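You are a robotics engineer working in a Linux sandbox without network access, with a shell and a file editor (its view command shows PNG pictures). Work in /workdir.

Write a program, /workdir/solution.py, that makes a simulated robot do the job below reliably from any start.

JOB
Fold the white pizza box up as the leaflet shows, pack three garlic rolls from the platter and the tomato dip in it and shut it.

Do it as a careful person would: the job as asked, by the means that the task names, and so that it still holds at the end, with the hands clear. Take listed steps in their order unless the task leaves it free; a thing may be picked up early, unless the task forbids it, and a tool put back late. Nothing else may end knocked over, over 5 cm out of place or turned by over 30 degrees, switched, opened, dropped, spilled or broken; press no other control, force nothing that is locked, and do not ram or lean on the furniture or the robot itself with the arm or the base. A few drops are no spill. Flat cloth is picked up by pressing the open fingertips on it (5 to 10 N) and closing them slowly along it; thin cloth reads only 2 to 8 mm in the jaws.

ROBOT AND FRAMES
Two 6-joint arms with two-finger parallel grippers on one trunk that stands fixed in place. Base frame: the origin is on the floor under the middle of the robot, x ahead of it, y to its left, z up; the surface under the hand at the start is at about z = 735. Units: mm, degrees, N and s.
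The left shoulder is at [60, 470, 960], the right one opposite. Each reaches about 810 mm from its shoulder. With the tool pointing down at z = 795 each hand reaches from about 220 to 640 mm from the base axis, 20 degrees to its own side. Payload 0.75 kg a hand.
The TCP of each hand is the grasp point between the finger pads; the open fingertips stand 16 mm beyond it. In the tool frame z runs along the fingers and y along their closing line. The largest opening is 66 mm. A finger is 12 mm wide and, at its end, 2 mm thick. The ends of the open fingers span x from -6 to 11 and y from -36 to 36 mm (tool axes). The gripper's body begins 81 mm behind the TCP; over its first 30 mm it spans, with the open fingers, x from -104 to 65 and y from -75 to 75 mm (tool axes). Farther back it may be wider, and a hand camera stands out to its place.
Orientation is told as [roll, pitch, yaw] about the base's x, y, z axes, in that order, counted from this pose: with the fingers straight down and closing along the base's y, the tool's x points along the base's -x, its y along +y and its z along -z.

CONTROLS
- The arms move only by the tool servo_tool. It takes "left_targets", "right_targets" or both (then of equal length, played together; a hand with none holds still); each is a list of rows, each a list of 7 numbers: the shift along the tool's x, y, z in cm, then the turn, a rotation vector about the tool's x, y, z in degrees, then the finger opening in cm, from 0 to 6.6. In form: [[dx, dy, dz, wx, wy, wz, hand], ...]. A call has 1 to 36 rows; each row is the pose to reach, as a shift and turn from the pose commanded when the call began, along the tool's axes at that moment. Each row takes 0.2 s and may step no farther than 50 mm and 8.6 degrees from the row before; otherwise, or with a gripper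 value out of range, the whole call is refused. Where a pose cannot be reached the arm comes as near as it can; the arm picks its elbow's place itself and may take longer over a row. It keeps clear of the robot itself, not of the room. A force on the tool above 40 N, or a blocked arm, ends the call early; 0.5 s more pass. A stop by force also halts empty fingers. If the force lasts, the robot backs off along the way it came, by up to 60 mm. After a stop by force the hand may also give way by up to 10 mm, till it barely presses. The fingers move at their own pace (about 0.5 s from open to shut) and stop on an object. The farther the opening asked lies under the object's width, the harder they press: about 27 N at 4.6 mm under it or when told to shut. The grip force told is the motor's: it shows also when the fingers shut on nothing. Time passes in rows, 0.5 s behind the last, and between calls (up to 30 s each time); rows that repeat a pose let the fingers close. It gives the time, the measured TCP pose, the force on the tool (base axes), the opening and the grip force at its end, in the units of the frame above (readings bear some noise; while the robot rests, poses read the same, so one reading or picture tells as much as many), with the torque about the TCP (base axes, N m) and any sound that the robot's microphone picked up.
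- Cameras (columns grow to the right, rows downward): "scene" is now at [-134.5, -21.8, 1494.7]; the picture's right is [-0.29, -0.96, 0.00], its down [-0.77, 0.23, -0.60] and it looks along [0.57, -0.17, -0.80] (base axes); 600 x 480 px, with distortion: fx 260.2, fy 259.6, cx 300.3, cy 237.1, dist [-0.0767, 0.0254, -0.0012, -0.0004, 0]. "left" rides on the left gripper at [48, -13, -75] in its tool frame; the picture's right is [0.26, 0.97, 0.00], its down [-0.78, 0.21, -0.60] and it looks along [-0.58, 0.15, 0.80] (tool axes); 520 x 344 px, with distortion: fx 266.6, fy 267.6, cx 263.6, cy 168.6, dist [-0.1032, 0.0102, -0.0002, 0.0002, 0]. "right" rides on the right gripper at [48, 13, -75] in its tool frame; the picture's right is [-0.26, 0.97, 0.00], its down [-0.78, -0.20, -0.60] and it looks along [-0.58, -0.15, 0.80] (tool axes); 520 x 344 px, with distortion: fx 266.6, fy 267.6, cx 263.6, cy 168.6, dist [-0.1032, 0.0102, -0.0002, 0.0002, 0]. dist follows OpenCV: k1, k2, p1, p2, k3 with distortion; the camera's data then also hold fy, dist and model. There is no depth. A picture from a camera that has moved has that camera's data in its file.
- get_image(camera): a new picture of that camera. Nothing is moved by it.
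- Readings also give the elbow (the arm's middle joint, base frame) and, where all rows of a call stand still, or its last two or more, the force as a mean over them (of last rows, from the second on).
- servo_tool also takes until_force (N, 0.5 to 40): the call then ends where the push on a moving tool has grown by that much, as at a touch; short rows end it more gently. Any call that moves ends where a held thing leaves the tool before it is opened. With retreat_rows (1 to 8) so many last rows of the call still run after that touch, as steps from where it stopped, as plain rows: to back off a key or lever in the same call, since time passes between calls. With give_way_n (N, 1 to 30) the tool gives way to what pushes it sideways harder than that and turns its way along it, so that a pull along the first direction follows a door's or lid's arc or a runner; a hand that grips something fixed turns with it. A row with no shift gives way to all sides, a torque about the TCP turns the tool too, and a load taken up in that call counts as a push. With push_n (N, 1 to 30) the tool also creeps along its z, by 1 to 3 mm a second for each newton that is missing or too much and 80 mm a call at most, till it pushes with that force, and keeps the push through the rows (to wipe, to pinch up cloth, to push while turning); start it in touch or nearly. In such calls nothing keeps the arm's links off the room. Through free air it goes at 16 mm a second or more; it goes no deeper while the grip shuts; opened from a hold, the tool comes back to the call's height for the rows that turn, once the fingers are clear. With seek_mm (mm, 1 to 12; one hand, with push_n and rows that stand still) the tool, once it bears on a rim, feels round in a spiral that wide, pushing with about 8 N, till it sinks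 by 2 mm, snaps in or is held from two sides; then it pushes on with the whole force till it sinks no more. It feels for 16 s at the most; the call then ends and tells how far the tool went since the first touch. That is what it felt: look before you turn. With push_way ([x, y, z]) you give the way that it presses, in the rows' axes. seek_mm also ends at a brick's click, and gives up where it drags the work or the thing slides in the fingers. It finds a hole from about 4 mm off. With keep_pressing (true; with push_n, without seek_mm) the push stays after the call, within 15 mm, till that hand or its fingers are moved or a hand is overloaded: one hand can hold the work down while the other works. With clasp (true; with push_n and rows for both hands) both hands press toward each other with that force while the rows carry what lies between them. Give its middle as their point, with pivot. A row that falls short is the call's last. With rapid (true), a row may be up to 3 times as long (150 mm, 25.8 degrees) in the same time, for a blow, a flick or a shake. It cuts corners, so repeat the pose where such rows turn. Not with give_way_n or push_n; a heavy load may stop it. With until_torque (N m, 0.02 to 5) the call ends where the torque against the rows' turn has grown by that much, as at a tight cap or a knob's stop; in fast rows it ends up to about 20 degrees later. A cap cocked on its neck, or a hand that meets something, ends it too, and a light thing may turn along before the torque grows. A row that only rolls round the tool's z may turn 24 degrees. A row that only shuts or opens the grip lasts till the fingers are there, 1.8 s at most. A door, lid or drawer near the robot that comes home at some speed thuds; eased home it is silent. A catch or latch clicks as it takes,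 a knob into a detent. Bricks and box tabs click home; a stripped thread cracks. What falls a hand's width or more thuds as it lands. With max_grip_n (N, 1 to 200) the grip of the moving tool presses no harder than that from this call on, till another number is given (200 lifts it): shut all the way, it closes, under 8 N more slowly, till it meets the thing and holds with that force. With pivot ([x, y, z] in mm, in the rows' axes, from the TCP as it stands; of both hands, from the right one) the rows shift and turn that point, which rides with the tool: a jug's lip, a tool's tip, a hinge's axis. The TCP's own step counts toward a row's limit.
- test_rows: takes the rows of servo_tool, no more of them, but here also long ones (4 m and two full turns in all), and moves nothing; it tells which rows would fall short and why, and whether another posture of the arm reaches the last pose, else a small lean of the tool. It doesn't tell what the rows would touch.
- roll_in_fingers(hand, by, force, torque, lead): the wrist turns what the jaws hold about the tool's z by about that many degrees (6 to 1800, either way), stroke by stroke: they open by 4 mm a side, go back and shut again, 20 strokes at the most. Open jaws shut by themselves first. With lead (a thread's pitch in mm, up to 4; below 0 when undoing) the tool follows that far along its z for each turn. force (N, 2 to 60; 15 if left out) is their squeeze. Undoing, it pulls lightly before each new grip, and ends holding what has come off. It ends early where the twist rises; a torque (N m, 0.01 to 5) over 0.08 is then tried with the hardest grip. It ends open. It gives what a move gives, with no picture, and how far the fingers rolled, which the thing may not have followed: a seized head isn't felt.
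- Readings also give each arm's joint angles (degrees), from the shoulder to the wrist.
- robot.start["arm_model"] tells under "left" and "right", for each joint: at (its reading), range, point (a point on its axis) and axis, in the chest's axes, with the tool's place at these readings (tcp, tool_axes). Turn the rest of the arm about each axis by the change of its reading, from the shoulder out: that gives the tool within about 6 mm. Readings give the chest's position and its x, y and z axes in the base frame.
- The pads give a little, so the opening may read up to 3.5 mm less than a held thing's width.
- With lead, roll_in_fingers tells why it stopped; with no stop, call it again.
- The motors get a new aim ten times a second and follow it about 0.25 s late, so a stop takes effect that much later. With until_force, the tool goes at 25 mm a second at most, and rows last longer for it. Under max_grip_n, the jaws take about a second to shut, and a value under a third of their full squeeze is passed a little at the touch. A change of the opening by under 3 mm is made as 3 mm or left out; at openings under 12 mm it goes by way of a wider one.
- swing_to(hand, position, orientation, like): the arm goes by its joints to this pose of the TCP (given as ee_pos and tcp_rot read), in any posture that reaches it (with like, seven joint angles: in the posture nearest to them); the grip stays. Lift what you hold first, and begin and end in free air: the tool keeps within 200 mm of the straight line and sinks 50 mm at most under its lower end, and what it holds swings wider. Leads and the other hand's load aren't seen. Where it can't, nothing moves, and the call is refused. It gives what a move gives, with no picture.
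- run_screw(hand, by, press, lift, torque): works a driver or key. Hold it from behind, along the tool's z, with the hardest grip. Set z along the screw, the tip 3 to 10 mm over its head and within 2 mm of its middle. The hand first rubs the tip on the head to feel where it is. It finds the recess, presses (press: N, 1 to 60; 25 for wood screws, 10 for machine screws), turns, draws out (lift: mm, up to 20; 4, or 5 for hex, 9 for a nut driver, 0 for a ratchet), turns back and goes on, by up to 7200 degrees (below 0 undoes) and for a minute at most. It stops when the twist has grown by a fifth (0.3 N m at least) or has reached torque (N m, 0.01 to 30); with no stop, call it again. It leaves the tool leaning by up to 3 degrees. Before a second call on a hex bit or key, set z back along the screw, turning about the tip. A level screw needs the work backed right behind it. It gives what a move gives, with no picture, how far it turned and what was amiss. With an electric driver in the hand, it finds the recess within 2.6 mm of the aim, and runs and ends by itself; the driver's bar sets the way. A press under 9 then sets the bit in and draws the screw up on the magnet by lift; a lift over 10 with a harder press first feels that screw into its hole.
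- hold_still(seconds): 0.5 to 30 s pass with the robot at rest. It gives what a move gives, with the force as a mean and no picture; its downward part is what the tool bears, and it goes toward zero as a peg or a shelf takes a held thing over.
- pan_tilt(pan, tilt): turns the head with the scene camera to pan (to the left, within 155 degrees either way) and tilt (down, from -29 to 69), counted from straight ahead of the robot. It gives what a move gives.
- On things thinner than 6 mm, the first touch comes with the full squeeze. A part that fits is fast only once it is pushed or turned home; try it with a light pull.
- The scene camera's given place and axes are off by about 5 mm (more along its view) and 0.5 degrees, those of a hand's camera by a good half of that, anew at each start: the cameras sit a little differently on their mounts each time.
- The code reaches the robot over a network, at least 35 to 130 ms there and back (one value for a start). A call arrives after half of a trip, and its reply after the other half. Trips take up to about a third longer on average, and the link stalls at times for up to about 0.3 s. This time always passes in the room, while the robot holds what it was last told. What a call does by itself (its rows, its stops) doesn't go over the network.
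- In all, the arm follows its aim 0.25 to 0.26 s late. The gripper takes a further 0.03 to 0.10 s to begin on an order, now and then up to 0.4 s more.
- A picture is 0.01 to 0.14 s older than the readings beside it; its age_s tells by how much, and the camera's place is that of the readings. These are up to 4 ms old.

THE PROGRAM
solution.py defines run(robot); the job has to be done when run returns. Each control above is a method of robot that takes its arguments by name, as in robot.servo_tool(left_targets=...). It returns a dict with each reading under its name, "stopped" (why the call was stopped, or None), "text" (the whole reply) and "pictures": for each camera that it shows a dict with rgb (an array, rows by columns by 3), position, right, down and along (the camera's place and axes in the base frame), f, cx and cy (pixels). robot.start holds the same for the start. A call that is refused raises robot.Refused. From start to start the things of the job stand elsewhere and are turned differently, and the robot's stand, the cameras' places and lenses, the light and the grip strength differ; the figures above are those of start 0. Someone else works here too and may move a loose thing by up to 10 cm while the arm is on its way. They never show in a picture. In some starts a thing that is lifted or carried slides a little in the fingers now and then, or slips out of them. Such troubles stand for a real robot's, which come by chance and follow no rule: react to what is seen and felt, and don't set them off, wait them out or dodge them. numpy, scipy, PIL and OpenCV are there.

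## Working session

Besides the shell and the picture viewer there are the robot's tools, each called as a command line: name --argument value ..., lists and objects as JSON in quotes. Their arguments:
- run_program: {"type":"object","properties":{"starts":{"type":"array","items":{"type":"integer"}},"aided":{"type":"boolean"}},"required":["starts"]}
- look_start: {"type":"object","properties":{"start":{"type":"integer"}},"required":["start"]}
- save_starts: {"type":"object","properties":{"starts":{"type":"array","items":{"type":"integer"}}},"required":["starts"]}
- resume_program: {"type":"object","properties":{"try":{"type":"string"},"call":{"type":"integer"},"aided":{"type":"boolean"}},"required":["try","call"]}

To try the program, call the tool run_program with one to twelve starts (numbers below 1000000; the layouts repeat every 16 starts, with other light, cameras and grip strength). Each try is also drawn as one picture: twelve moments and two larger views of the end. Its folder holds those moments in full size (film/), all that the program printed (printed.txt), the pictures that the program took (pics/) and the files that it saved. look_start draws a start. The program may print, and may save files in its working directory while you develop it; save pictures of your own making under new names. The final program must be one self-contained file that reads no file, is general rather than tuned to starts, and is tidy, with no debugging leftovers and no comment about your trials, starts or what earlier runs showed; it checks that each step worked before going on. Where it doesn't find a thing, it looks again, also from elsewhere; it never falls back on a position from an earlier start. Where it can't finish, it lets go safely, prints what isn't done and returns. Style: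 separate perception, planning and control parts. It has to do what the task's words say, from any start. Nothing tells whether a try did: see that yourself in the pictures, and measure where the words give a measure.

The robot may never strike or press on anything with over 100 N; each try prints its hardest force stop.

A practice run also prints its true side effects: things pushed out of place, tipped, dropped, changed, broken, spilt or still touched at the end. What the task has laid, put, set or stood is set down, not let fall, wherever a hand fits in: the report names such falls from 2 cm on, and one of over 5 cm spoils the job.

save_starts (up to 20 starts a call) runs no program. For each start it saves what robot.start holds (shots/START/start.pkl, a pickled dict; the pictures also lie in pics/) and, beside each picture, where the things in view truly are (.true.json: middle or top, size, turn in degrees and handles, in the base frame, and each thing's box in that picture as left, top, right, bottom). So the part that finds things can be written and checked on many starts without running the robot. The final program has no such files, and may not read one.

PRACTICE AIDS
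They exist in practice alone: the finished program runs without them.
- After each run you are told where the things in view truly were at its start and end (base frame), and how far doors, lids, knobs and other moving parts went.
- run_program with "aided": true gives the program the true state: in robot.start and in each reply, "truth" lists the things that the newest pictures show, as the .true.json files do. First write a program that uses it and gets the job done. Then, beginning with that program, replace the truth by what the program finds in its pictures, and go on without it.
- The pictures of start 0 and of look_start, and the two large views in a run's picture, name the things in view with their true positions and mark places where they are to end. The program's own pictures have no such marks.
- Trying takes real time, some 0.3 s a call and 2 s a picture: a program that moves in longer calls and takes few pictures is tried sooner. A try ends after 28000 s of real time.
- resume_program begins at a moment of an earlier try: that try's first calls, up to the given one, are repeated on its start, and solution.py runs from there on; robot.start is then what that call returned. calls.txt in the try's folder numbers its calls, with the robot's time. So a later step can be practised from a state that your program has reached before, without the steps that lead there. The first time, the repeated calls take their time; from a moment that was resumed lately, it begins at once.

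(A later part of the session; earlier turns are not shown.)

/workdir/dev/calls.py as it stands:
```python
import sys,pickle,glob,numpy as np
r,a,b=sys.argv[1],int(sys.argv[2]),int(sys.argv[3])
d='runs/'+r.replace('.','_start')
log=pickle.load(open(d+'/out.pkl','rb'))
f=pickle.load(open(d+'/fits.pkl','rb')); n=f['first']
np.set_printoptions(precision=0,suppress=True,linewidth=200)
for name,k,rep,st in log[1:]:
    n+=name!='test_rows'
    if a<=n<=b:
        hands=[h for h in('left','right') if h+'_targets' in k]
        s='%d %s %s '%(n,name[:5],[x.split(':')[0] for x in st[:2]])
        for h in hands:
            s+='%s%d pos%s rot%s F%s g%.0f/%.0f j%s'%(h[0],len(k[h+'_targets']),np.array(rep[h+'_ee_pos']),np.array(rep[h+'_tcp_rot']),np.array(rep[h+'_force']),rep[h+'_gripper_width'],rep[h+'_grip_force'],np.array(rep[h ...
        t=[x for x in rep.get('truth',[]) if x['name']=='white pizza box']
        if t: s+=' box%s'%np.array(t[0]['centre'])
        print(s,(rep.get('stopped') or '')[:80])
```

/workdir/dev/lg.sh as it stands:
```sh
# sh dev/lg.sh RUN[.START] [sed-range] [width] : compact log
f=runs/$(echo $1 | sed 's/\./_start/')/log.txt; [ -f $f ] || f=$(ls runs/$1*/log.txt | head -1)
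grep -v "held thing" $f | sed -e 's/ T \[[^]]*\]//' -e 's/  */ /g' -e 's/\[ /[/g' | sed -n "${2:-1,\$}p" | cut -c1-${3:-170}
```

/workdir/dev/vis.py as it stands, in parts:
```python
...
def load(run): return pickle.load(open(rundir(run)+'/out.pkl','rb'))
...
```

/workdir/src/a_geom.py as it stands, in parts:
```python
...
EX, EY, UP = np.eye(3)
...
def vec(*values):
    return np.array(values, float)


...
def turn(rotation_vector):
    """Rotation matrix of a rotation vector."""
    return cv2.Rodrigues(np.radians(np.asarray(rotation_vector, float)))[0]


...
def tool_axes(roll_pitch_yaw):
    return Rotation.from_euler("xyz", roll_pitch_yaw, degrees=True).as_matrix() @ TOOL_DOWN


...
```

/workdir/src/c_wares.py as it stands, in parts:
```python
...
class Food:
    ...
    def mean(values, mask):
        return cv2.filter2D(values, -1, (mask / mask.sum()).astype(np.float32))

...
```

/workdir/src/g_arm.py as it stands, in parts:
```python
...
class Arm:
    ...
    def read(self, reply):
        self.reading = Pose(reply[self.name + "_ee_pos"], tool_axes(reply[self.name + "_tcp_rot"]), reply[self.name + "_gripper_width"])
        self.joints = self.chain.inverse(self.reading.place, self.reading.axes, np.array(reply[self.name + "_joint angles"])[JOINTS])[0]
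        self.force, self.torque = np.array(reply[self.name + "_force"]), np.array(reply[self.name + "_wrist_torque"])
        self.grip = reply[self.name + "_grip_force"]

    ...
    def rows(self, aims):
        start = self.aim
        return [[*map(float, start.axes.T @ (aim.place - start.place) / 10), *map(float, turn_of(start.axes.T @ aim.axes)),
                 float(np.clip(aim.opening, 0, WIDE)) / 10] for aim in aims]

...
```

```bash
cd /workdir; cat > tmp/d3.py <<'E'
import sys,pickle,glob,numpy as np
for d in sorted(glob.glob(sys.argv[1])):
    log=pickle.load(open(d+'/out.pkl','rb')); st={}; rows=[]; seen=False
    for name,k,rep,stack in log[1:]:
        for t in rep.get('truth',[]):
            if 'now' in t: st[t['name'][16:]]=t['now']
        w=[s.split(':')[0] for s in stack]
        if 'scoop_front' in w and name=='servo_tool':
            seen=True; rows.append((dict(st),rep['left_force']))
        elif seen and 'scoop_front' not in w: break
    if not rows: continue
    if d==sorted(glob.glob(sys.argv[1]))[0]: print(list(st))
    def f(s): return 'Sn%.1f Sf%.1f'%(s['right side'],s['left side'])
    ks=list(st)
    print(d[5:],f(rows[0][0]),' | '.join('%s F%.0f'%(' '.join('%.0f'%s[k] for k in sys.argv[2].split(',')),np.linalg.norm(F)) for s,F in rows[-7:-2]),'=>',' '.join('%.0f'%rows[-1][0][k] for k in sys.argv[2].split(',')[:2]))
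E
python3 - <<'E'
import pickle
log=pickle.load(open('/workdir/runs/044_start18/out.pkl','rb'))
print([t['name'] for t in log[5][2].get('truth',[])])
E
cat src/b_model.py | sed -n 1,60p
```

```text
['white pizza box', 'garlic roll', 'white pizza box inside', 'garlic roll', 'garlic roll', 'tomato dip', 'white pizza box inner wall', 'white pizza box wall top', 'white pizza box front wall', 'white pizza box left front ear', 'white pizza box right front ear', 'white pizza box left side', 'platter', 'white pizza box right side', 'white pizza box back wall', 'white pizza box right lid wing']


# ----------------------------------------------------------------------------------------------
# The box. Its frame lies on the table under the middle of the floor panel, with Y toward the
# front wall and the lid at -Y. Outlines are those of the flat blank.
# ----------------------------------------------------------------------------------------------

CARD = 3.0


class Panel:
    """A panel of the blank: it hangs on `parent` at the crease through `hinge` and runs along `out`."""

    def __init__(self, parent, hinge, out, outline):
        self.parent = parent
        self.hinge = vec(*hinge, CARD / 2)
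        self.out = vec(*out, 0)
        self.axis = np.cross(self.out, UP)
        self.outline = np.array(outline, float)
        if cv2.contourArea(self.outline.astype(np.float32), oriented=True) < 0:
            self.outline = self.outline[::-1]
        self.length = ((self.outline - self.hinge[:2]) @ self.out[:2]).max()


def mirrored(half):
    return list(half) + [(-x, y) for x, y in reversed(half)]


def make_panels():
    panels = {
        "floor": Panel(None, (0, 0), (1, 0), mirrored([(81.5, -81.5), (81.5, 81.3)])),
        "front": Panel("floor", (0, 81.3), (0, 1), mirrored([(82.6, 81.3), (82.6, 134.1)])),
        "top": Panel("front", (0, 134.1), (0, 1), mirrored([(78.5, 134.1), (78.5, 141)])),
        "inner": Panel("top", (0, 141), (0, 1), mirrored([(78.5, 141), (77, 193), (62, 193), (60, 196), (29, 196), (27, 193)])),
        "back": Panel("floor", (0, -81.5), (0, -1), mirrored([(81.3, -81.5), (81.3, -134.5)])),
        "lid": Panel("back", (0, -134.5), (0, -1), mirrored([(77, -134.5), (77, -287.8)])),
        "flap": Panel("lid", (0, -287.8), (0, -1), mirrored([(72.5, -287.8), (60.5, -331.5)])),
    }
    for s, side in ((1, "far"), (-1, "near")):
        panels[side + " side"] = Panel("floor", (s * 81.5, 0), (s, 0),
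                                       [(s * 81.5, -78.3), (s * 135, -78.3), (s * 135, 78.3), (s * 81.5, 78.3)])
        for e, end in ((1, "front"), (-1, "back")):
            ear = [(84.3, 78.3), (132.7, 78.3), (132.7, 120.5), (123, 137.2), (84.3, 137.2)]
            panels[f"{side} {end} ear"] = Panel(side + " side", (s * 108, e * 78.3), (0, e), [(s * x, e * y) for x, y in ear])
        wing = [(77, -138), (94.5, -148), (110, -166.5), (121.5, -188.5), (121.5, -262.5), (77, -281)]
        panels[side + " wing"] = Panel("lid", (s * 77, -210), (s, 0), [(s * x, y) for x, y in wing])
    return panels


PANELS = make_panels()


class Box:
    """Where the box lies and how far each crease is folded."""

    def __init__(self, x, y, yaw, angles=None):
        self.x, self.y, self.yaw = float(x), float(y), float(yaw)
        self.angles = {name: 0.0 for name in PANELS} if angles is None else dict(angles)

    def copy(self):
```

```bash
cd /workdir; python3 tmp/d3.py 'runs/04[234]_start*' 'wall top,inner wall,left front ear,right front ear' | cut -c1-220
```

```text
['inner wall', 'wall top', 'front wall', 'right front ear', 'left front ear', 'right side', 'left side', 'back wall', 'right back ear', 'right lid wing', 'lid', 'lid flap', 'left lid wing', 'left back ear']
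042_start1 Sn86.8 Sf88.5 18 23 92 90 F6 | 39 24 92 91 F6 | 60 24 92 92 F5 | 91 23 92 91 F7 | 98 25 92 91 F8 => 49 10
042_start10 Sn86.7 Sf89.8 14 26 90 90 F8 | 31 28 90 90 F7 | 52 28 90 92 F6 | 78 28 90 93 F6 | 94 27 90 92 F6 => 46 13
042_start6 Sn91.9 Sf88.9 11 26 90 90 F7 | 26 33 90 90 F8 | 51 33 90 90 F6 | 83 30 90 90 F6 | 97 30 90 90 F8 => 48 15
043_start11 Sn92.0 Sf91.9 11 26 90 90 F8 | 21 32 90 90 F10 | 54 32 90 90 F9 | 67 36 90 90 F15 | 68 51 90 90 F12 => 36 23
043_start13 Sn91.8 Sf86.2 13 31 90 90 F6 | 30 35 91 90 F6 | 53 35 92 90 F6 | 82 34 93 90 F6 | 97 31 93 90 F7 => 48 17
043_start20 Sn91.8 Sf86.8 14 27 90 90 F7 | 34 29 90 90 F6 | 54 29 91 90 F6 | 75 36 92 90 F5 | 92 33 91 90 F6 => 45 16
043_start3 Sn91.6 Sf88.3 14 25 91 90 F7 | 37 28 91 90 F8 | 61 27 91 90 F6 | 91 25 90 90 F6 | 98 27 90 90 F7 => 49 12
043_start7 Sn91.5 Sf90.1 11 27 90 90 F7 | 28 34 90 90 F9 | 52 34 90 90 F7 | 86 31 90 90 F5 | 97 31 90 90 F6 => 49 16
043_start8 Sn91.3 Sf89.8 15 29 90 90 F7 | 35 31 90 90 F6 | 55 31 90 90 F6 | 85 28 90 90 F4 | 97 29 90 90 F6 => 48 14
044_start16 Sn88.9 Sf87.8 14 34 90 90 F7 | 31 36 90 90 F7 | 54 36 90 90 F6 | 80 35 90 90 F5 | 97 32 90 90 F12 => 48 17
044_start17 Sn86.2 Sf89.0 16 31 90 90 F7 | 36 32 90 91 F6 | 58 32 90 93 F6 | 88 31 90 94 F6 | 96 30 90 93 F6 => 47 15
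044_start18 Sn92.0 Sf76.6 5 11 91 90 F11 | 7 11 91 90 F18 | 12 11 92 90 F38 | 1 10 90 89 F1 | 1 10 89 89 F1 => 1 10
044_start21 Sn84.6 Sf84.5 16 22 100 101 F9 | 40 23 103 103 F9 | 62 24 102 104 F12 | 59 36 102 103 F38 | 60 65 92 92 F5 => 31 31
044_start22 Sn90.9 Sf82.0 12 26 91 90 F7 | 29 31 93 90 F8 | 51 31 97 90 F8 | 72 36 95 90 F7 | 92 33 93 90 F6 => 45 16
044_start24 Sn91.7 Sf83.4 16 24 91 91 F8 | 40 25 94 92 F7 | 62 25 98 92 F9 | 69 46 96 90 F10 | 71 57 93 90 F8 => 36 27
044_start25 Sn91.0 Sf78.5 12 30 92 90 F7 | 26 37 94 90 F8 | 23 67 94 95 F13 | 21 79 93 109 F32 | 21 88 93 106 F36 => 12 43
044_start27 Sn87.1 Sf84.1 10 29 91 90 F7 | 24 38 92 90 F7 | 47 38 94 91 F7 | 68 43 95 93 F7 | 85 42 92 92 F6 => 42 20
044_start28 Sn90.5 Sf79.8 13 30 92 90 F7 | 31 34 94 90 F7 | 36 53 95 93 F10 | 26 80 93 103 F12 | 26 90 93 101 F24 => 16 44
044_start29 Sn91.4 Sf80.5 12 29 91 90 F7 | 31 34 94 90 F8 | 42 48 96 90 F8 | 30 82 93 103 F16 | 31 91 93 99 F16 => 19 45
044_start30 Sn84.8 Sf82.4 35 14 105 114 F8 | 60 14 105 114 F12 | 52 37 104 114 F32 | 55 33 105 109 F5 | 55 32 105 108 F3 => 28 16
044_start31 Sn92.0 Sf84.7 12 26 91 90 F7 | 32 31 92 90 F9 | 55 31 94 90 F7 | 74 42 94 90 F7 | 92 37 90 90 F6 => 46 18
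```

```bash
cd /workdir; cat dev/harness.py; cat dev/resume.py; ls runs/044_start18 | head -20
```

```text
# ---------------- development harness (not part of the final program) ----------------
import pickle, sys, time
LOG=[]
def say(*a): LOG.append(' '.join(map(str,a)))
np.set_printoptions(precision=1, suppress=True, linewidth=220)
TRUE={'right side':'near side','left side':'far side','right front ear':'near front ear','left front ear':'far front ear','right back ear':'near back ear','left back ear':'far back ear','front wall':'front','wall top':'top','inner wall':'inner','back wall':'back','lid':'lid','right lid wing':'near wing','left lid wing':'far wing','lid flap':'flap'}
ABBR={'near side':'Sn','far side':'Sf','near front ear':'Efn','far front ear':'Eff','near back ear':'Ebn','far back ear':'Ebf','front':'F','top':'T','inner':'I','back':'B','lid':'L','near wing':'Wn','far wing':'Wf','flap':'P','floor':'_'}
def true_box(things,old=None):
    b=old.copy() if old else Box(0,0,0); b.z=getattr(old,'z',0); b.tilt=getattr(old,'tilt',0); b.fresh=set()
    for t in things or []:
        if t['name']=='white pizza box': b.x,b.y,b.yaw=*t['centre'][:2],wrap(t['yaw']+180); b.z=t['centre'][2]-736; b.tilt=t['tilt']
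        elif t['name'][16:] in TRUE: b.angles[TRUE[t['name'][16:]]]=t['now']; b.fresh.add(TRUE[t['name'][16:]])
    return b
def fmt(b,only=None):
    return '(%.0f,%.0f,%.0f%s) '%(b.x,b.y,b.yaw,' z%d t%d'%(b.z,b.tilt) if getattr(b,'z',0)>1 or getattr(b,'tilt',0)>1 else '')+' '.join('%s%s%.0f'%(ABBR[k],'=' if k in getattr(b,'fresh',[k]) else '~',v) for k,v in b.angles.items() if abs(v)>1.5 and (only is None or k in only))
class Logged:
    def __init__(s,robot):
        s._r=robot; s.start=robot.start; s.Refused=robot.Refused; s.log=[]; s.snap=None; s.snaps={}; s.n=RESUME['n'] if 'RESUME' in globals() else 0; s.truth=true_box(robot.start.get('truth')); s.time=robot.start.get('time',0)
        s.log.append(('start',{},robot.start,None))
    def __getattr__(s,name):
        f=getattr(s._r,name)
        def call(**k):
            if s.snap: s.snaps[s.n]=s.snap()
            r=f(**k); s.n+=name!='test_rows'; s.truth=true_box(r.get('truth'),s.truth); s.time=r.get('time',s.time)
            fr=sys._getframe(1); st=[]
            while fr and len(st)<7:
                st.append('%s:%d'%(fr.f_code.co_name,fr.f_lineno)); fr=fr.f_back
            st=[x for x in st if x.split(':')[0] not in('play','move','<lambda>')][:4]
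            s.log.append((name,k,r,st))
            if r.get('stopped') and 'as was asked' not in r['stopped']: say('   STOP',s.n,st[:2],r['stopped'][11:80])
            for l in r.get('text','').split('\n'):
                if 'out of reach' in l: say('   SHORT',s.n,st[:3],l[:5],l[55:140])
                if 'heard' in l: say('   SOUND',s.n,l[:80])
            return r
        return call
    def save(s): pickle.dump(s.log,open('out.pkl','wb'))
class Dev(Packer):
    """prints estimate against truth; with aid=True wrong angles are put right from the truth"""
    aid=False; only=None
    def __init__(s,robot):
        s.R=Logged(robot); st=dict(robot.start); s.dry=st.get('dry'); s.fits=[]
        if 'RESUME' in globals(): st['arm_model']=RESUME['model']
        Packer.__init__(s,s.R,st); s.start=st; take=s.tracker.take; T=s.tracker
        s.R.snap=lambda: dict(state=T.state.tolist(),doubt=T.doubt.tolist(),angles={k:float(v) for k,v in T.angles.items()},
            arms={h:[[x.tolist() for x in (q.place,q.axes,np.array(q.opening),q.force)] for q in (a.aim,a.goal)]+[a.lag.tolist(),a.trim.tolist()] for h,a in s.motion.arms.items()})
        if 'RESUME' in globals():
            T.state,T.doubt,T.angles=np.array(RESUME['state']),np.array(RESUME['doubt']),dict(RESUME['angles'])
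            for h,a in s.motion.arms.items():
                q=T.state[T.PART[h]]; a.calibrate(q[:6],q[6:9])
                if 'arms' in RESUME: q=RESUME['arms'][h]; a.aim,a.goal,a.lag,a.trim=Pose(*q[0]),Pose(*q[1]),np.array(q[2]),np.array(q[3])
        def logged_take(view,fit):
            before=s.tracker.box; e0=view.error.copy(); ok=take(view,fit) if not s.dry else True
            s.fits.append((s.R.n,view.place,view.axes,view.pivot,e0,fit.error,(before.x,before.y,before.yaw,before.angles),(fit.box.x,fit.box.y,fit.box.yaw,fit.box.angles),fit.count,fit.share,ok)); s.new=True
            return ok
        s.tracker.take=logged_take; s.new=False; s.events=[]; s.inner=False
        def watch(name):
            f=getattr(T,name)
            def call(*a,**k):
                if s.inner: return f(*a,**k)
                s.inner=True; b=T.box; i=len(s.R.log)
                try: out=f(*a,**k)
                finally: s.inner=False
                if name=='expect':
                    q=a[0] if a else None
                    a=(None if q is None or (q.x,q.y,q.yaw)==(b.x,b.y,b.yaw) else (q.x,q.y,q.yaw), {} if q is None else {n:v for n,v in q.angles.items() if v!=b.angles[n]},*a[1:])
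                s.events.append((name,[None if isinstance(x,dict) and 'rgb' in x else x for x in a],k,i,len(s.R.log),s.R.n))
                return out
            setattr(T,name,call)
        for name in ('expect','look','find','see_fingers'): watch(name)
        if s.dry: s.tracker.look=lambda *a,**k: True; s.tracker.find=lambda *a,**k: True
    def note(s,tag,crease=None,inset=0,arm=None):
        arm=arm or s.left; t=s.R.truth; b=s.box; line='%3d %3.0fs %s'%(s.R.n,s.R.time,tag)
        if s.new:
            s.new=False; f=s.fits[-1]; line+=' fit %d %.2f%s d(%.0f,%.0f,%.0f)'%(f[8],f[9],'' if f[10] else ' REJECTED',b.x-t.x,b.y-t.y,b.yaw-t.yaw)
            for k,v in t.angles.items():
                if k in t.fresh and abs(v-b.angles[k])>6: line+=' !%s=%.0f'%(ABBR[k],b.angles[k])
        else:
            A=t.axes.T; p=t.local(arm.pose.tip(crease.inner if crease else 0))
            line+=' tip %s F %s T %s g %.0f/%.0f'%(p.round().astype(int),(A@arm.force).round().astype(int),(A@arm.torque).round(1),arm.reading.opening,arm.grip)
        say(line,'|',fmt(t,s.only))
    def save(s):
        open('log.txt','w').write('\n'.join(LOG)+'\n'); print(LOG[-1] if LOG else '')
        s.R.snaps[s.R.n]=s.R.snap(); s.R.save(); pickle.dump(dict(events=s.events,snaps=s.R.snaps,first=RESUME['n'] if 'RESUME' in globals() else 0,fits=s.fits,state=s.tracker.state,doubt=s.tracker.doubt),open('fits.pkl','wb'))
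def guarded(f):
    def run(robot):
        D=Dev(robot)
        try: f(D)
        except Exception:
            import traceback; traceback.print_exc(file=sys.stdout if not D.dry else sys.stderr)
        finally: D.save()
    return run
ONLY=[[],[],['far side','near side','far front ear'],[k for k in PANELS if 'side' in k or k.endswith(' ear') or k=='inner'],['front','top','inner','far side','near side','far front ear','near front ear'],['flap','far wing','near wing'],['back','lid','flap'],['back'],['back','lid','flap','far wing','near wing']]
def do_steps(D,first=0,last=9):
    for i,(name,step) in list(enumerate(steps_of(D,D.start)))[first:last]:
        D.only=ONLY[i]; say('## %d %s n=%d t=%.0f'%(i,name,D.R.n,D.R.time))
        try: step()
        except (Failed,D.R.Refused) as e:
            D.only=None; D.let_go(); D.note('FAILED %s: %s'%(name,e)); return
    D.only=None; D.R.get_image(camera='scene'); D.note('DONE')
import sys,glob,pickle,json,numpy as np
run,n=sys.argv[1].split(':'); n=int(n); d=(glob.glob('runs/'+run.replace('.','_start')) or glob.glob('runs/'+run+'*'))[0]; N=int(d.split('start')[1].split('_')[0])
F=pickle.load(open(d+'/fits.pkl','rb'))
if 'snaps' in F: R=F['snaps'][n]
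else:
    f=[f for f in F['fits'] if f[0]<=n and f[10]][-1]; st=F['state'].copy(); st[:3]=f[7][:3]
    R=dict(state=st.tolist(),doubt=F['doubt'].tolist(),angles={k:float(v) for k,v in f[7][3].items()})
R['n']=n; R['model']=json.loads(json.dumps(pickle.load(open(f'shots/{N%16}/start.pkl','rb'))['arm_model'],default=lambda a:a.tolist()))
print('RESUME=',repr(R))
calls.txt
film
film.png
fits.pkl
log.txt
out.pkl
pics
printed.txt
solution.py
```

```bash
cd /workdir; cat > tmp/d4.py <<'E'
import sys,pickle,glob,numpy as np
E={}
for d in sorted(glob.glob('runs/04[34]_start*')):
    log=pickle.load(open(d+'/out.pkl','rb')); F=pickle.load(open(d+'/fits.pkl','rb'))
    fits={f[0]:f for f in F['fits']}; n=0; out=[]
    for name,k,rep,stack in log[1:]:
        n+=name!='test_rows'
        w=[s.split(':')[0] for s in stack]
        if 'scoop_front' in w: break
        if name=='get_image' and n in fits and fits[n][10]:
            st={t['name'][16:]:t['now'] for t in rep.get('truth',[]) if 'now' in t}
            a=fits[n][7][3]
            if st.get('left side',0)>70 and st.get('right side',0)>70 and 'locate' in w:
                ph=[x for x in w if x in('stand_up','fold_ears','fold_front')]
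                e=(a['near side']-st['right side'],a['far side']-st['left side'])
                out.append('%s %.1f/%.1f'%(ph[0][5] if ph else '?',*e)); E.setdefault(ph[0] if ph else '?',[]).append(e)
    print(d[5:],' | '.join(out))
for k,v in E.items(): print(k,np.mean(v,0).round(1),np.std(v,0).round(1),len(v))
E
python3 tmp/d4.py
```

```text
043_start11 
043_start13 
043_start2 
043_start20 
043_start3 
043_start5 
043_start7 
043_start8 
044_start16 
044_start17 
044_start18 
044_start21 
044_start22 
044_start24 
044_start25 
044_start27 
044_start28 
044_start29 
044_start30 
044_start31 
```

```bash
cd /workdir; python3 - <<'E'
import pickle
log=pickle.load(open('runs/044_start18/out.pkl','rb')); F=pickle.load(open('runs/044_start18/fits.pkl','rb'))
print([f[0] for f in F['fits']][:40])
for i in (145,146,147,148,149,150): print(i,log[i][0],log[i][3])
E
```

```text
[0, 2, 4, 7, 9, 11, 12, 19, 21, 22, 30, 33, 44, 56, 66, 69, 80, 90, 99, 102, 106, 122, 124, 132, 135, 139, 149, 151, 163, 173, 184, 190, 201, 211, 221, 231, 234, 238, 259, 261]
145 servo_tool ['<genexpr>:1190', 'insist:1190', 'press_over:1478', 'stand_up:1497']
146 servo_tool ['<genexpr>:1190', 'insist:1190', 'rise:1230', 'stand_up:1498']
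147 servo_tool ['<genexpr>:1190', 'insist:1190', 'park:1234', 'stand_up:1499']
148 servo_tool ['<genexpr>:1190', 'insist:1190', 'inspect:1251', 'locate:1266']
149 get_image ['view:644', 'classified:666', 'look:698', 'call:1908']
150 servo_tool ['ease_up:1443', 'fold_ears:1534', 'do_steps:1943', 'run:1948']
```

```bash
cd /workdir; python3 - <<'E'
s=open('tmp/d4.py').read()
s=s.replace("and 'locate' in w","").replace("ph=[x for x in w if x in('stand_up','fold_ears','fold_front')]","ph=['ears_'+str(sum(st.get(q,0)>60 for q in ('left front ear','right front ear')))]")
open('tmp/d4.py','w').write(s)
E
python3 tmp/d4.py
```

```text
043_start11 0 0.9/-0.4 | 0 0.9/-0.4 | 0 1.0/-0.3 | 0 1.1/-0.1 | 0 1.2/0.2 | 0 1.0/-0.1 | 1 1.2/-0.1
043_start13 0 0.5/-0.3 | 0 0.5/-0.3 | 0 0.6/-0.3 | 0 0.5/-0.2 | 0 0.8/-0.2 | 0 0.8/0.1 | 1 0.5/0.2 | 2 0.5/0.1
043_start2 
043_start20 0 0.6/-0.2 | 0 0.6/-0.3 | 0 0.7/-0.3 | 0 1.0/0.0 | 0 1.0/0.1 | 0 1.2/0.1 | 2 1.2/-0.2
043_start3 0 0.9/-0.5 | 0 0.9/-0.6 | 0 1.0/-0.5 | 0 1.0/-0.5 | 0 1.2/-0.3 | 0 1.6/0.0 | 0 1.7/0.0 | 1 1.5/-0.1 | 2 1.7/0.1
043_start5 
043_start7 0 0.7/-0.1 | 0 0.7/-0.1 | 0 0.8/-0.1 | 0 0.8/-0.1 | 0 0.7/0.1 | 0 0.6/0.6 | 0 0.5/0.2 | 2 1.8/0.3
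043_start8 0 1.0/0.0 | 0 1.0/-0.1 | 0 1.0/0.0 | 0 0.5/-0.0 | 0 0.4/0.5 | 0 1.0/-1.3 | 1 0.9/-0.4 | 2 1.6/-0.3
044_start16 0 -0.3/-0.1 | 0 -0.3/0.1 | 0 -0.3/0.3 | 0 -0.6/-0.3 | 0 -0.6/-0.3 | 0 -0.5/-0.4 | 0 -0.5/-0.4 | 0 -0.3/-0.3 | 0 -0.3/0.3 | 0 1.0/-0.2 | 1 1.1/-0.1 | 2 -4.1/0.1
044_start17 0 -0.4/-0.2 | 0 -0.4/0.1 | 0 -0.3/0.3 | 0 -0.4/-0.2 | 0 -0.4/-0.2 | 0 -0.4/-0.2 | 0 -0.1/-0.2 | 0 -0.4/0.3 | 0 0.8/0.0 | 1 0.7/0.1 | 2 0.4/-0.4
044_start18 0 -0.5/0.2 | 0 -0.5/0.2 | 0 -0.4/0.2 | 0 -0.4/0.2 | 0 -0.4/0.2 | 0 0.1/0.3 | 0 -0.2/1.0 | 0 1.7/-0.3 | 1 0.9/-0.2
044_start21 0 -0.4/0.1 | 0 -0.4/0.3 | 0 -0.4/0.3 | 0 -0.4/0.3 | 0 -0.3/-0.1 | 0 -0.1/0.4 | 0 0.9/-0.0 | 1 0.6/-0.0 | 2 -0.7/-0.6
044_start22 0 -0.5/-0.2 | 0 -0.5/-0.2 | 0 -0.4/-0.2 | 0 -0.3/-0.1 | 0 -0.3/-0.1 | 0 -0.4/0.1 | 0 -0.6/1.4 | 0 0.3/0.1 | 1 0.7/-0.7 | 2 1.0/0.5
044_start24 0 -0.4/-0.0 | 0 -0.4/-0.0 | 0 -0.3/-0.0 | 0 -0.3/0.1 | 0 -0.1/0.2 | 0 -0.0/0.9 | 0 0.2/0.1 | 1 0.6/-0.2 | 2 -0.4/-0.3
044_start25 0 -0.2/0.0 | 0 -0.2/0.0 | 0 -0.0/0.1 | 0 0.3/0.0 | 0 0.6/0.5 | 0 0.7/0.1 | 1 0.6/-0.2 | 2 1.5/0.6
044_start27 0 -0.4/-0.1 | 0 -0.4/-0.1 | 0 -0.4/0.0 | 0 0.1/0.3 | 0 0.3/0.5 | 0 0.8/0.2 | 2 -2.8/0.8
044_start28 0 -0.0/-0.2 | 0 -0.0/-0.3 | 0 -0.0/-0.4 | 0 -0.0/-0.1 | 0 -0.0/-0.1 | 0 0.1/-0.1 | 0 1.0/-0.1 | 0 1.5/0.5 | 0 1.3/0.3 | 1 1.0/0.1 | 2 1.2/-0.5
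044_start29 0 -0.6/-0.0 | 0 -0.6/-0.0 | 0 -0.5/-0.0 | 0 0.1/0.3 | 0 0.1/0.8 | 0 0.3/0.6 | 1 0.4/0.4 | 2 0.3/0.4
044_start30 0 0.0/0.1 | 0 0.0/0.2 | 0 0.1/0.0 | 0 -0.2/-0.1 | 0 -1.1/2.5 | 0 0.9/-0.3 | 1 1.6/-2.2 | 2 0.6/0.0
044_start31 0 0.1/0.0 | 0 -0.1/-0.0 | 0 -0.0/0.2 | 0 0.7/-0.1 | 0 0.7/-0.1 | 0 0.8/-0.2 | 0 0.9/-0.4 | 0 0.9/-0.1 | 0 1.0/-0.0 | 0 0.7/0.1 | 1 0.3/0.2 | 2 0.5/0.6
ears_0 [0.2 0. ] [0.6 0.4] 130
ears_1 [ 0.9 -0.2] [0.4 0.6] 15
ears_2 [0.3 0.1] [1.6 0.4] 16
```

```bash
cd /workdir; grep -n -A30 "def press_over" old/src_043/h_job.py | sed -n 10,32p; for r in 043.3 043.7 044.16 044.17 044.31; do sh dev/lg.sh $r | sed -n '/^## 2/,/^## 3/p' | grep -E "press" | cut -c1-110; echo; done
```

```text
245-        self.note("push")
246-        for angle, force in ((152, 15), (161, 21), (165, 24), (168, 26), (171, 28)):
247-            went = self.move(arm, [outside_of(box, name, angle, force * strength)], step=6, hold=1)
248-            self.note("press")
249-            if not went or np.linalg.norm(arm.force) > max(25 * strength, 12):
250-                break
251-        self.move(arm, [arm.goal if went else outside_of(box, name, 161, 18 * strength)] * 10)
252-        self.note("dwell")
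253-        back = [outside_of(box, name, angle, force * strength) for angle, force in ((158, 15), (145, 6), (130, 3), (115, 2), (100, 1), (88, 0))]
254-        clear = outside_of(box, name, 88, gap=6)
255-        self.insist(arm, [*back, clear, clear.but(UP * 70)], step=12)
256-        ears = {ear: -42 for ear, panel in PANELS.items() if panel.parent == name}
257-        self.tracker.expect(box.but({name: 92 if ears else 96, **ears}), 4, 1.5)
258-
259-    def stand_up(self, names, eased, hold_at, view):
260-        """Fold two side walls or two wings upright."""
261-        ears = {ear: 12 for ear, panel in PANELS.items() if panel.parent in names}
262-        for _ in range(3):
263-            for name in names:
264-                if self.box.angles[name] < eased - 6:
265-                    self.ease_up(name, eased)
266-            todo = [name for name in names[::-1] if self.box.angles[name] < 84]
117 205s press tip [29 30 28] F [8 -3 19] g 31/3 | (386,184,10) Sf=147 Eff=-25 Sn=47
118 206s press tip [24 30 18] F [8 -4 20] g 32/4 | (386,184,10) Sf=161 Eff=-76 Sn=47
119 207s press tip [24 30 18] F [6 -2 27] g 31/3 | (386,184,10) Sf=162 Eff=-79 Sn=47
125 222s press tip [-27 33 27] F [-8 4 22] g 31/3 | (386,183,10) Sf=93 Eff=-43 Sn=151
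126 223s press tip [-23 32 20] F [-6 2 24] g 30/2 | (386,183,10) Sf=93 Eff=-43 Sn=161
127 224s press tip [-23 32 19] F [-7 5 32] g 30/2 | (386,183,10) Sf=93 Eff=-43 Sn=162

 STOP 75 ['pressing:1371', 'lift:1377'] row 6 (left hand): the force on the tool passed its limit at 40 N (th
141 236s press tip [26 30 27] F [7 -2 17] g 31/3 | (394,183,12) Sf=146 Eff=-24 Sn=50
142 237s press tip [20 30 17] F [8 -5 18] g 32/4 | (394,183,12) Sf=161 Eff=-75 Sn=50
143 238s press tip [20 29 16] F [6 0 31] g 31/3 | (394,183,12) Sf=162 Eff=-79 Sn=50
149 253s press tip [-27 24 29] F [-6 3 20] g 31/3 | (394,182,11) Sf=93 Eff=-42 Sn=150
150 254s press tip [-23 24 20] F [-4 -1 17] g 31/1 | (394,182,11) Sf=93 Eff=-42 Sn=161
151 255s press tip [-23 25 19] F [-5 0 23] g 31/2 | (394,182,11) Sf=93 Eff=-42 Sn=162
152 256s press tip [-22 24 19] F [-5 2 30] g 31/2 | (394,182,11) Sf=93 Eff=-42 Sn=162

107 178s press tip [36 30 26] F [9 -1 16] g 31/4 | (414,190,8) Sf=145 Eff=-21 Sn=49
108 179s press tip [33 30 22] F [10 -3 18] g 31/5 | (414,190,8) Sf=152 Eff=-43 Sn=49
113 191s press tip [-26 28 26] F [-9 2 18] g 32/4 | (414,190,7) Sf=82 Eff=-31 Sn=150
114 192s press tip [-23 28 21] F [-11 6 26] g 32/4 | (414,190,7) Sf=82 Eff=-31 Sn=158
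129 228s press tip [26 29 19] F [9 -5 9] g 30/4 | (413,188,7) Sf=159 Eff=-72 Sn=83
130 229s press tip [25 28 18] F [9 -2 21] g 30/3 | (413,188,7) Sf=161 Eff=-79 Sn=83
131 230s press tip [25 28 17] F [6 -2 28] g 30/2 | (413,188,7) Sf=162 Eff=-79 Sn=83

120 200s press tip [25 36 27] F [9 -2 16] g 32/4 | (400,177,11) Sf=145 Eff=-22 Sn=47
121 201s press tip [22 36 23] F [8 -2 20] g 32/5 | (400,177,11) Sf=152 Eff=-45 Sn=47
126 213s press tip [-32 33 24] F [-6 1 11] g 30/2 | (400,177,11) Sf=82 Eff=-32 Sn=155
127 214s press tip [-30 33 19] F [-6 2 18] g 30/3 | (400,177,11) Sf=82 Eff=-32 Sn=161
142 249s press tip [18 37 20] F [8 -6 10] g 31/4 | (398,174,11) Sf=159 Eff=-71 Sn=85
143 250s press tip [17 37 18] F [8 -3 20] g 30/3 | (398,174,11) Sf=161 Eff=-78 Sn=85
144 251s press tip [17 37 17] F [7 -1 27] g 30/2 | (398,174,11) Sf=162 Eff=-79 Sn=85

 STOP 66 ['pressing:1395', 'lift:1401'] row 6 (left hand): the force on the tool passed its limit at 40 N (th
123 200s press tip [29 33 27] F [9 -3 15] g 32/4 | (401,187,10) Sf=145 Eff=-20 Sn=46
124 201s press tip [27 32 23] F [10 -4 18] g 32/4 | (401,187,11) Sf=152 Eff=-43 Sn=46
129 213s press tip [-34 30 25] F [-11 5 23] g 32/4 | (401,186,10) Sf=82 Eff~-32 Sn=148
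144 249s press tip [20 32 21] F [10 -6 8] g 30/4 | (400,185,10) Sf=159 Eff=-71 Sn=78
145 250s press tip [20 32 18] F [8 -4 21] g 30/3 | (400,185,10) Sf=161 Eff=-78 Sn=78
146 251s press tip [20 32 18] F [7 -2 28] g 30/2 | (400,185,10) Sf=162 Eff=-79 Sn=78
151 263s press tip [-27 30 22] F [-5 2 13] g 30/2 | (400,185,10) Sf=92 Eff=-40 Sn=158
152 264s press tip [-26 30 19] F [-5 2 23] g 30/2 | (400,185,10) Sf=92 Eff=-40 Sn=161
153 265s press tip [-25 31 18] F [-7 5 32] g 31/3 | (400,184,10) Sf=92 Eff=-40 Sn=162
```

```bash
cd /workdir; python3 dev/calls.py 044.18 105 118 | cut -c1-230; python3 - <<'E'
import pickle
log=pickle.load(open('runs/044_start18/out.pkl','rb'))
for i in range(100,119):
    print(i,log[i][0],[ (t['name'][16:],round(t['now'])) for t in log[i][2].get('truth',[]) if 'side' in t['name'] and 'now' in t or 'right' in t['name'] and 'ear' in t['name']], log[i][3][:3])
E
```

```text
105 servo ['press_down', 'stand_up'] r2 pos[415. 128. 747.] rot[ 41. -13.   2.] F[10. 15. 23.] g0/25 j box[406. 191. 736.] 
106 get_i ['view', 'classified']  box[406. 191. 736.] 
107 servo ['<genexpr>', 'insist'] l9 pos[493. 241. 816.] rot[-18. -12. -79.] F[ 1. -0.  1.] g66/0 j box[406. 191. 736.] 
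108 servo ['settle', 'press_over'] l2 pos[496. 237. 789.] rot[-18. -12. -79.] F[-4.  2.  1.] g66/0 j box[406. 191. 736.] 
109 servo ['press_over', 'stand_up'] l16 pos[435. 223. 778.] rot[  2. -13. -85.] F[4. 0. 6.] g36/3 j box[405. 190. 736.] 
110 servo ['press_over', 'stand_up'] l3 pos[432. 222. 774.] rot[  2. -13. -85.] F[10. -1. 16.] g30/4 j box[405. 190. 736.] 
111 servo ['press_over', 'stand_up'] l2 pos[430. 222. 770.] rot[  2. -14. -85.] F[ 9.  0. 20.] g30/3 j box[405. 190. 736.] 
112 servo ['<genexpr>', 'insist'] l13 pos[461. 231. 870.] rot[ -9. -12. -82.] F[ 0.  0. -3.] g66/0 j box[405. 190. 736.] 
113 servo ['<genexpr>', 'insist'] l9 pos[309. 194. 820.] rot[ 23. -12. -90.] F[ 1. -1.  1.] g66/0 j box[405. 190. 736.] 
114 servo ['settle', 'press_over'] l2 pos[297. 194. 794.] rot[ 22. -13. -91.] F[-10.   2.   8.] g66/0 j box[405. 190. 736.] 
115 servo ['press_over', 'stand_up'] l16 pos[373. 212. 781.] rot[  3. -15. -85.] F[-1.  2.  1.] g31/0 j box[406. 189. 736.] 
116 servo ['press_over', 'stand_up'] l3 pos[379. 217. 769.] rot[  2. -15. -85.] F[-2.  2.  1.] g31/0 j box[406. 189. 736.] 
117 servo ['press_over', 'stand_up'] l2 pos[378. 219. 761.] rot[  2. -14. -84.] F[-3. -0.  1.] g31/0 j box[406. 189. 736.] 
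118 servo ['<genexpr>', 'insist'] l13 pos[342. 205. 876.] rot[ 13. -14. -88.] F[ 0.  1. -1.] g66/0 j box[406. 189. 736.] 
100 servo_tool [('left side', 48), ('right side', 48), ('right back ear', 0)] ['<genexpr>:1190', 'insist:1190', 'rise:1230']
101 servo_tool [('right front ear', 0), ('right side', 48), ('right back ear', 0), ('left side', 48)] ['<genexpr>:1190', 'insist:1190', 'inspect:1251']
102 get_image [('right front ear', 0), ('right side', 48), ('right back ear', 0), ('left side', 48)] ['view:644', 'classified:666', 'look:698']
103 servo_tool [('left side', 48), ('right back ear', 0), ('right side', 48), ('right front ear', 0)] ['press_down:1238', 'stand_up:1494', 'fold_sides:1505']
104 servo_tool [('right back ear', 0), ('right side', 48), ('left side', 48), ('right front ear', 0)] ['press_down:1243', 'stand_up:1494', 'fold_sides:1505']
105 servo_tool [('right back ear', 0), ('right side', 48), ('left side', 48), ('right front ear', 0)] ['press_down:1244', 'stand_up:1494', 'fold_sides:1505']
106 get_image [('right back ear', 0), ('right side', 48), ('left side', 48), ('right front ear', 0)] ['view:644', 'classified:666', 'look:698']
107 servo_tool [('left side', 48), ('right back ear', 0), ('right side', 48)] ['<genexpr>:1190', 'insist:1190', 'press_over:1459']
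108 servo_tool [('left side', 48), ('right back ear', 0), ('right side', 48)] ['settle:1198', 'press_over:1461', 'stand_up:1497']
109 servo_tool [('left side', 136), ('right back ear', 0), ('right side', 48)] ['press_over:1465', 'stand_up:1497', 'fold_sides:1505']
110 servo_tool [('left side', 146), ('right back ear', 0), ('right side', 48)] ['press_over:1469', 'stand_up:1497', 'fold_sides:1505']
111 servo_tool [('left side', 152), ('right back ear', 0), ('right side', 48)] ['press_over:1469', 'stand_up:1497', 'fold_sides:1505']
112 servo_tool [('right back ear', 0), ('left side', 83), ('right side', 48)] ['<genexpr>:1190', 'insist:1190', 'press_over:1478']
113 servo_tool [('right side', 48), ('right front ear', 0), ('right back ear', 0), ('left side', 83)] ['<genexpr>:1190', 'insist:1190', 'press_over:1459']
114 servo_tool [('right side', 32), ('right front ear', 0), ('left side', 83), ('right back ear', 0)] ['settle:1198', 'press_over:1461', 'stand_up:1497']
115 servo_tool [('right side', 38), ('left side', 83), ('right back ear', 0), ('right front ear', 0)] ['press_over:1465', 'stand_up:1497', 'fold_sides:1505']
116 servo_tool [('right side', 38), ('left side', 83), ('right back ear', 0), ('right front ear', 0)] ['press_over:1469', 'stand_up:1497', 'fold_sides:1505']
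117 servo_tool [('right side', 38), ('left side', 83), ('right front ear', 0), ('right back ear', 0)] ['press_over:1469', 'stand_up:1497', 'fold_sides:1505']
118 servo_tool [('left side', 83), ('right back ear', 0), ('right side', 38), ('right front ear', 0)] ['<genexpr>:1190', 'insist:1190', 'press_over:1478']
```

```bash
cd /workdir; cat > tmp/d5.py <<'E'
import sys,pickle,glob,numpy as np
exec(open('src/a_geom.py').read())
for d in sorted(glob.glob('runs/044_start*')):
    log=pickle.load(open(d+'/out.pkl','rb')); st={}; out=[]
    for i,(name,k,rep,stack) in enumerate(log):
        for t in rep.get('truth',[]):
            if 'now' in t: st[t['name'][16:]]=t['now']
            if t['name']=='white pizza box': c=np.array(t['centre']); yaw=t['yaw']+180
        if stack and stack[0].startswith('settle') and stack[1].startswith('press_over') and st.get('right lid wing',0)<5:
            def loc(rep):
                A=tool_axes(rep['left_tcp_rot']); p=np.array(rep['left_ee_pos'])+A@vec(0,0,16); return (turn(UP*-yaw)@(p-c)).round()
            out.append('%s->%s F%s S%.0f/%.0f'%(loc(log[i-1][2]),loc(rep),np.round(rep['left_force']),st['right side'],st['left side']))
    print(d[5:],*[o for o in out if o.startswith('[-')],sep=' | ')
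E
python3 tmp/d5.py
```

```text
044_start16 | [-88.  27.  70.]->[-91.  29.  43.] F[-1. -1.  2.] S49/82
044_start17 | [-101.   20.   70.]->[-101.   23.   44.] F[ 0. -2.  1.] S47/82
044_start18 | [-89.  16.  69.]->[-100.   18.   43.] F[-10.   2.   8.] S32/83 | [-92.  21.  71.]->[-91.  21.  44.] F[ 0. -0.  1.] S49/82
044_start21 | [-92.  35.  60.]->[-87.  37.  35.] F[-0. -1.  1.] S38/84
044_start22 | [-87.  29.  68.]->[-91.  30.  40.] F[ 0. -1.  0.] S47/83
044_start24 | [-95.  24.  66.]->[-91.  26.  42.] F[-1. -1.  2.] S46/82
044_start25 | [-91.  33.  65.]->[-91.  35.  38.] F[ 1. -1.  0.] S41/82
044_start27 | [-93.  20.  70.]->[-94.  25.  45.] F[-0. -1.  0.] S48/83
044_start28 | [-90.  31.  70.]->[-90.  35.  42.] F[-0. -1.  1.] S48/83 | [-65.  34.  75.]->[-65.  32.  52.] F[ 2. -1.  1.] S80/83
044_start29 | [-104.   19.   67.]->[-107.   22.   40.] F[ 0. -0.  1.] S42/82
044_start30 | [-97.  27.  65.]->[-96.  23.  39.] F[ 0. -0.  2.] S40/82
044_start31 | [-94.  30.  71.]->[-98.  33.  41.] F[ 0. -0.  0.] S46/82 | [-68.  27.  83.]->[-70.  28.  54.] F[-0. -0.  1.] S78/92
```

```bash
cd /workdir; for s in 27 31; do sh dev/lg.sh 044.$s | sed -n '/^## 7/,$p' | cut -c1-150; echo; done
```

```text
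## 7 pack the rolls and the dip n=385 t=769
387 776s inspect fit 143 0.67 d(-3,1,0) | (388,201,-1) B=33
390 783s pinch tip [-85 9 22] F [0 -1 5] g 2/33 | (387,201,-1) B=33
391 789s carried tip [-80 9 22] F [-3 -2 3] g 2/33 | (419,-18,-90) B=33
394 795s inspect fit 156 0.77 d(-1,1,-0) | (419,-18,-90) B=33
397 801s over box fit 93 0.67 d(-1,1,-0) | (419,-18,-90) B=33
398 801s inside [] outside [3, 0] tip [-397 -100 200] F [2 2 1] g 66/0 | (419,-18,-90) B=33
401 807s food [650. -346. 747.] moved 4 tip [333 234 125] F [-1 0 1] g 66/0 | (419,-18,-90) B~33
403 809s food [647. -345. 747.] moved 3 tip [324 231 61] F [0 0 0] g 66/0 | (419,-18,-90) B~33
406 815s grip tip [328 228 16] F [0 0 1] g 42/3 | (419,-18,-90) B~33
409 821s over slot fit 45 0.69 d(-1,1,-0) | (419,-18,-90) B=33
411 825s down tip [32 -29 8] F [0 0 0] g 42/2 | (419,-18,-90) B=33
414 829s over box fit 95 0.70 d(-2,2,0) | (418,-20,-91) B=33
415 829s inside [[31.0, -27.0]] outside [2, 0] tip [-399 -107 200] F [0 1 0] g 66/0 | (418,-20,-91) B=33
418 834s food [572. -366. 747.] moved 3 tip [349 161 128] F [0 0 2] g 66/0 | (418,-20,-91) B~33
420 836s food [569. -365. 747.] moved 3 tip [343 160 63] F [-1 1 1] g 66/0 | (418,-20,-91) B~33
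423 842s grip tip [343 154 15] F [0 1 2] g 40/4 | (418,-20,-91) B=33
426 849s over slot fit 36 0.62 d(-2,2,0) | (418,-20,-91) B=33
428 853s down tip [-32 26 8] F [1 -1 1] g 41/4 | (418,-20,-91) B=33
431 857s over box fit 95 0.70 d(-2,2,0) | (418,-20,-91) B=32
432 857s inside [[-31.0, 29.0], [31.0, -25.0]] outside [1, 0] tip [-399 -108 200] F [0 1 0] g 66/0 | (418,-20,-91) B=32
435 862s food [492. -386. 747.] moved 3 tip [367 81 127] F [0 0 2] g 66/0 | (418,-20,-91) B~32
437 864s food [491. -385. 747.] moved 1 tip [365 77 62] F [-1 1 1] g 66/0 | (418,-20,-91) B~32
441 870s grip tip [365 77 16] F [1 0 3] g 41/4 | (418,-20,-91) B~32
445 877s over slot fit 154 0.88 d(-2,2,0) | (418,-20,-91) B=32
448 882s down tip [-30 -26 7] F [2 -3 2] g 41/3 | (418,-20,-91) B=32
451 887s over box fit 95 0.69 d(-1,2,0) | (418,-20,-91) B=32
452 887s inside [[-27.0, -27.0], [-31.0, 29.0], [31.0, -27.0]] outside [0, 0] tip [-399 -108 200] F [0 0 -1] g 66/0 | (418,-20,-91) B=32
462 903s over box fit 95 0.70 d(-1,2,0) | (418,-20,-91) B=32
463 903s inside [[-27.0, -27.0], [-31.0, 29.0], [31.0, -27.0]] outside [0, 0] tip [-399 -108 200] F [0 0 0] g 66/0 | (418,-20,-91) B=32
473 919s over box fit 95 0.69 d(-1,2,0) | (418,-20,-91) B=32
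474 919s inside [[-27.0, -27.0], [-31.0, 29.0], [31.0, -27.0]] outside [0, 0] tip [-399 -108 200] F [0 0 0] g 66/0 | (418,-20,-91) B=32
484 935s over box fit 92 0.67 d(-1,2,0) | (418,-20,-91) B=32
485 935s inside [[-27.0, -27.0], [-31.0, 29.0], [31.0, -27.0]] outside [0, 0] tip [-399 -108 200] F [-1 1 -1] g 66/0 | (418,-20,-91) B=32
495 951s over box fit 94 0.69 d(-1,2,0) | (418,-20,-91) B=32
496 951s inside [[-27.0, -27.0], [-31.0, 29.0], [31.0, -27.0]] outside [0, 0] tip [-399 -108 200] F [1 0 0] g 66/0 | (418,-20,-91) B=32
506 966s over box fit 89 0.64 d(-1,2,0) | (418,-20,-91) B=32
507 966s inside [[-27.0, -27.0], [-31.0, 29.0], [31.0, -27.0]] outside [0, 0] tip [-399 -108 200] F [0 0 0] g 66/0 | (418,-20,-91) B=32
517 982s over box fit 86 0.63 d(-1,2,0) | (418,-20,-91) B=32
518 982s inside [[-27.0, -27.0], [-31.0, 29.0], [31.0, -27.0]] outside [0, 0] tip [-399 -108 200] F [-1 0 0] g 66/0 | (418,-20,-91) B=32
528 998s over box fit 96 0.71 d(-1,2,0) | (418,-20,-91) B=32
529 998s inside [[-27.0, -27.0], [-31.0, 29.0], [31.0, -27.0]] outside [0, 0] tip [-399 -108 200] F [0 1 0] g 66/0 | (418,-20,-91) B=32
539 1014s over box fit 97 0.70 d(-1,2,0) | (418,-20,-91) B=32
540 1014s inside [[-27.0, -27.0], [-31.0, 29.0], [31.0, -27.0]] outside [0, 0] tip [-399 -108 200] F [0 0 1] g 66/0 | (418,-20,-91) B=32
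552 1030s FAILED pack the rolls and the dip: the food could not all be packed tip [-398 -105 211] F [1 -1 -2] g 66/0 | (418,-20,-91) F=90 T=94 I~85 B~

## 7 pack the rolls and the dip n=455 t=871
457 877s inspect fit 146 0.70 d(-3,2,1) | (390,206,-1) B=33
460 884s pinch tip [-85 13 23] F [0 1 2] g 2/32 | (389,206,0) B=33
461 890s carried tip [-83 9 23] F [-4 -4 3] g 2/32 | (418,-20,-91) B=33
464 896s inspect fit 155 0.74 d(-1,1,1) | (418,-20,-91) B=33
467 902s over box fit 79 0.59 d(-1,2,1) | (418,-20,-91) B=33
468 902s inside [] outside [3, 1] tip [-397 -109 201] F [1 1 0] g 66/0 | (418,-20,-91) B=33
474 912s over box fit 81 0.61 d(-1,2,1) | (418,-20,-91) B=33
475 912s inside [] outside [3, 1] tip [-398 -110 201] F [0 1 0] g 66/0 | (418,-20,-91) B=33
478 917s food [580. -260. 747.] moved 4 tip [249 166 128] F [-1 0 2] g 66/0 | (418,-20,-91) B=33
480 919s food [575. -259. 747.] moved 5 tip [241 168 63] F [0 0 1] g 66/0 | (418,-20,-91) B=33
483 925s grip tip [236 159 14] F [0 -1 2] g 42/4 | (418,-20,-91) B=33
486 930s over slot fit 53 0.56 d(-1,2,1) | (418,-20,-91) B=33
489 935s down tip [29 -28 7] F [0 0 2] g 42/4 | (418,-20,-91) B=33
492 939s over box fit 85 0.62 d(-0,2,1) | (416,-21,-92) B=33
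493 939s inside [[28.0, -26.0]] outside [2, 1] tip [-397 -115 201] F [0 0 0] g 66/0 | (416,-21,-92) B=33
496 944s food [498. -262. 747.] moved 1 tip [242 88 125] F [1 1 1] g 66/0 | (416,-21,-92) B=33
498 945s food [497. -261. 747.] moved 1 tip [240 89 60] F [-1 1 1] g 66/0 | (416,-21,-92) B=33
502 952s grip tip [237 90 17] F [-1 2 3] g 42/3 | (416,-21,-92) B=33
505 956s over slot fit 35 0.62 d(-0,2,1) | (416,-21,-92) B=33
508 961s down tip [-34 26 8] F [1 -1 2] g 42/3 | (416,-21,-92) B=33
511 965s over box fit 81 0.60 d(-0,2,1) | (416,-21,-92) B=33
512 965s inside [[-28.0, 24.0], [28.0, -26.0]] outside [1, 1] tip [-398 -115 201] F [0 1 0] g 66/0 | (416,-21,-92) B=33
519 975s food [662. -258. 747.] moved 7 tip [230 245 125] F [-1 1 1] g 66/0 | (416,-21,-92) B~33
521 976s food [657. -257. 747.] moved 5 tip [226 252 60] F [-1 0 0] g 66/0 | (416,-21,-92) B~33
525 984s grip tip [226 251 19] F [0 -2 2] g 40/3 | (416,-21,-92) B~33
529 989s over slot fit 140 0.84 d(-0,2,1) | (416,-21,-92) B=33
532 994s down tip [-33 -28 11] F [-1 2 4] g 41/5 | (416,-21,-92) B=33
535 1000s over box fit 82 0.61 d(-0,2,1) | (416,-21,-92) B=33
536 1000s inside [[-22.0, -28.0], [-28.0, 28.0], [30.0, -24.0]] outside [0, 1] tip [-398 -115 201] F [0 1 -1] g 66/0 | (416,-21,-92) B=33
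539 1004s food [416. -262. 747.] moved 0 tip [241 8 126] F [0 1 2] g 66/0 | (416,-21,-92) B=33
541 1006s food [418. -262. 747.] moved 2 tip [241 7 61] F [0 0 1] g 66/0 | (416,-21,-92) B=33
544 1012s grip tip [240 9 16] F [0 0 2] g 41/3 | (416,-21,-92) B=33
550 1021s over box fit 82 0.62 d(-0,2,1) | (416,-21,-92) B=33
551 1021s inside [[-24.0, -30.0], [-28.0, 28.0], [30.0, -24.0]] outside [0, 0] tip [-397 -105 203] F [-1 -1 -1] g 66/0 | (416,-21,-92) B=33
565 1039s FAILED pack the rolls and the dip: no further tomato dip was found tip [-397 -108 216] F [0 0 -2] g 66/0 | (416,-21,-92) F=90 T=95 I=84 B=33
```

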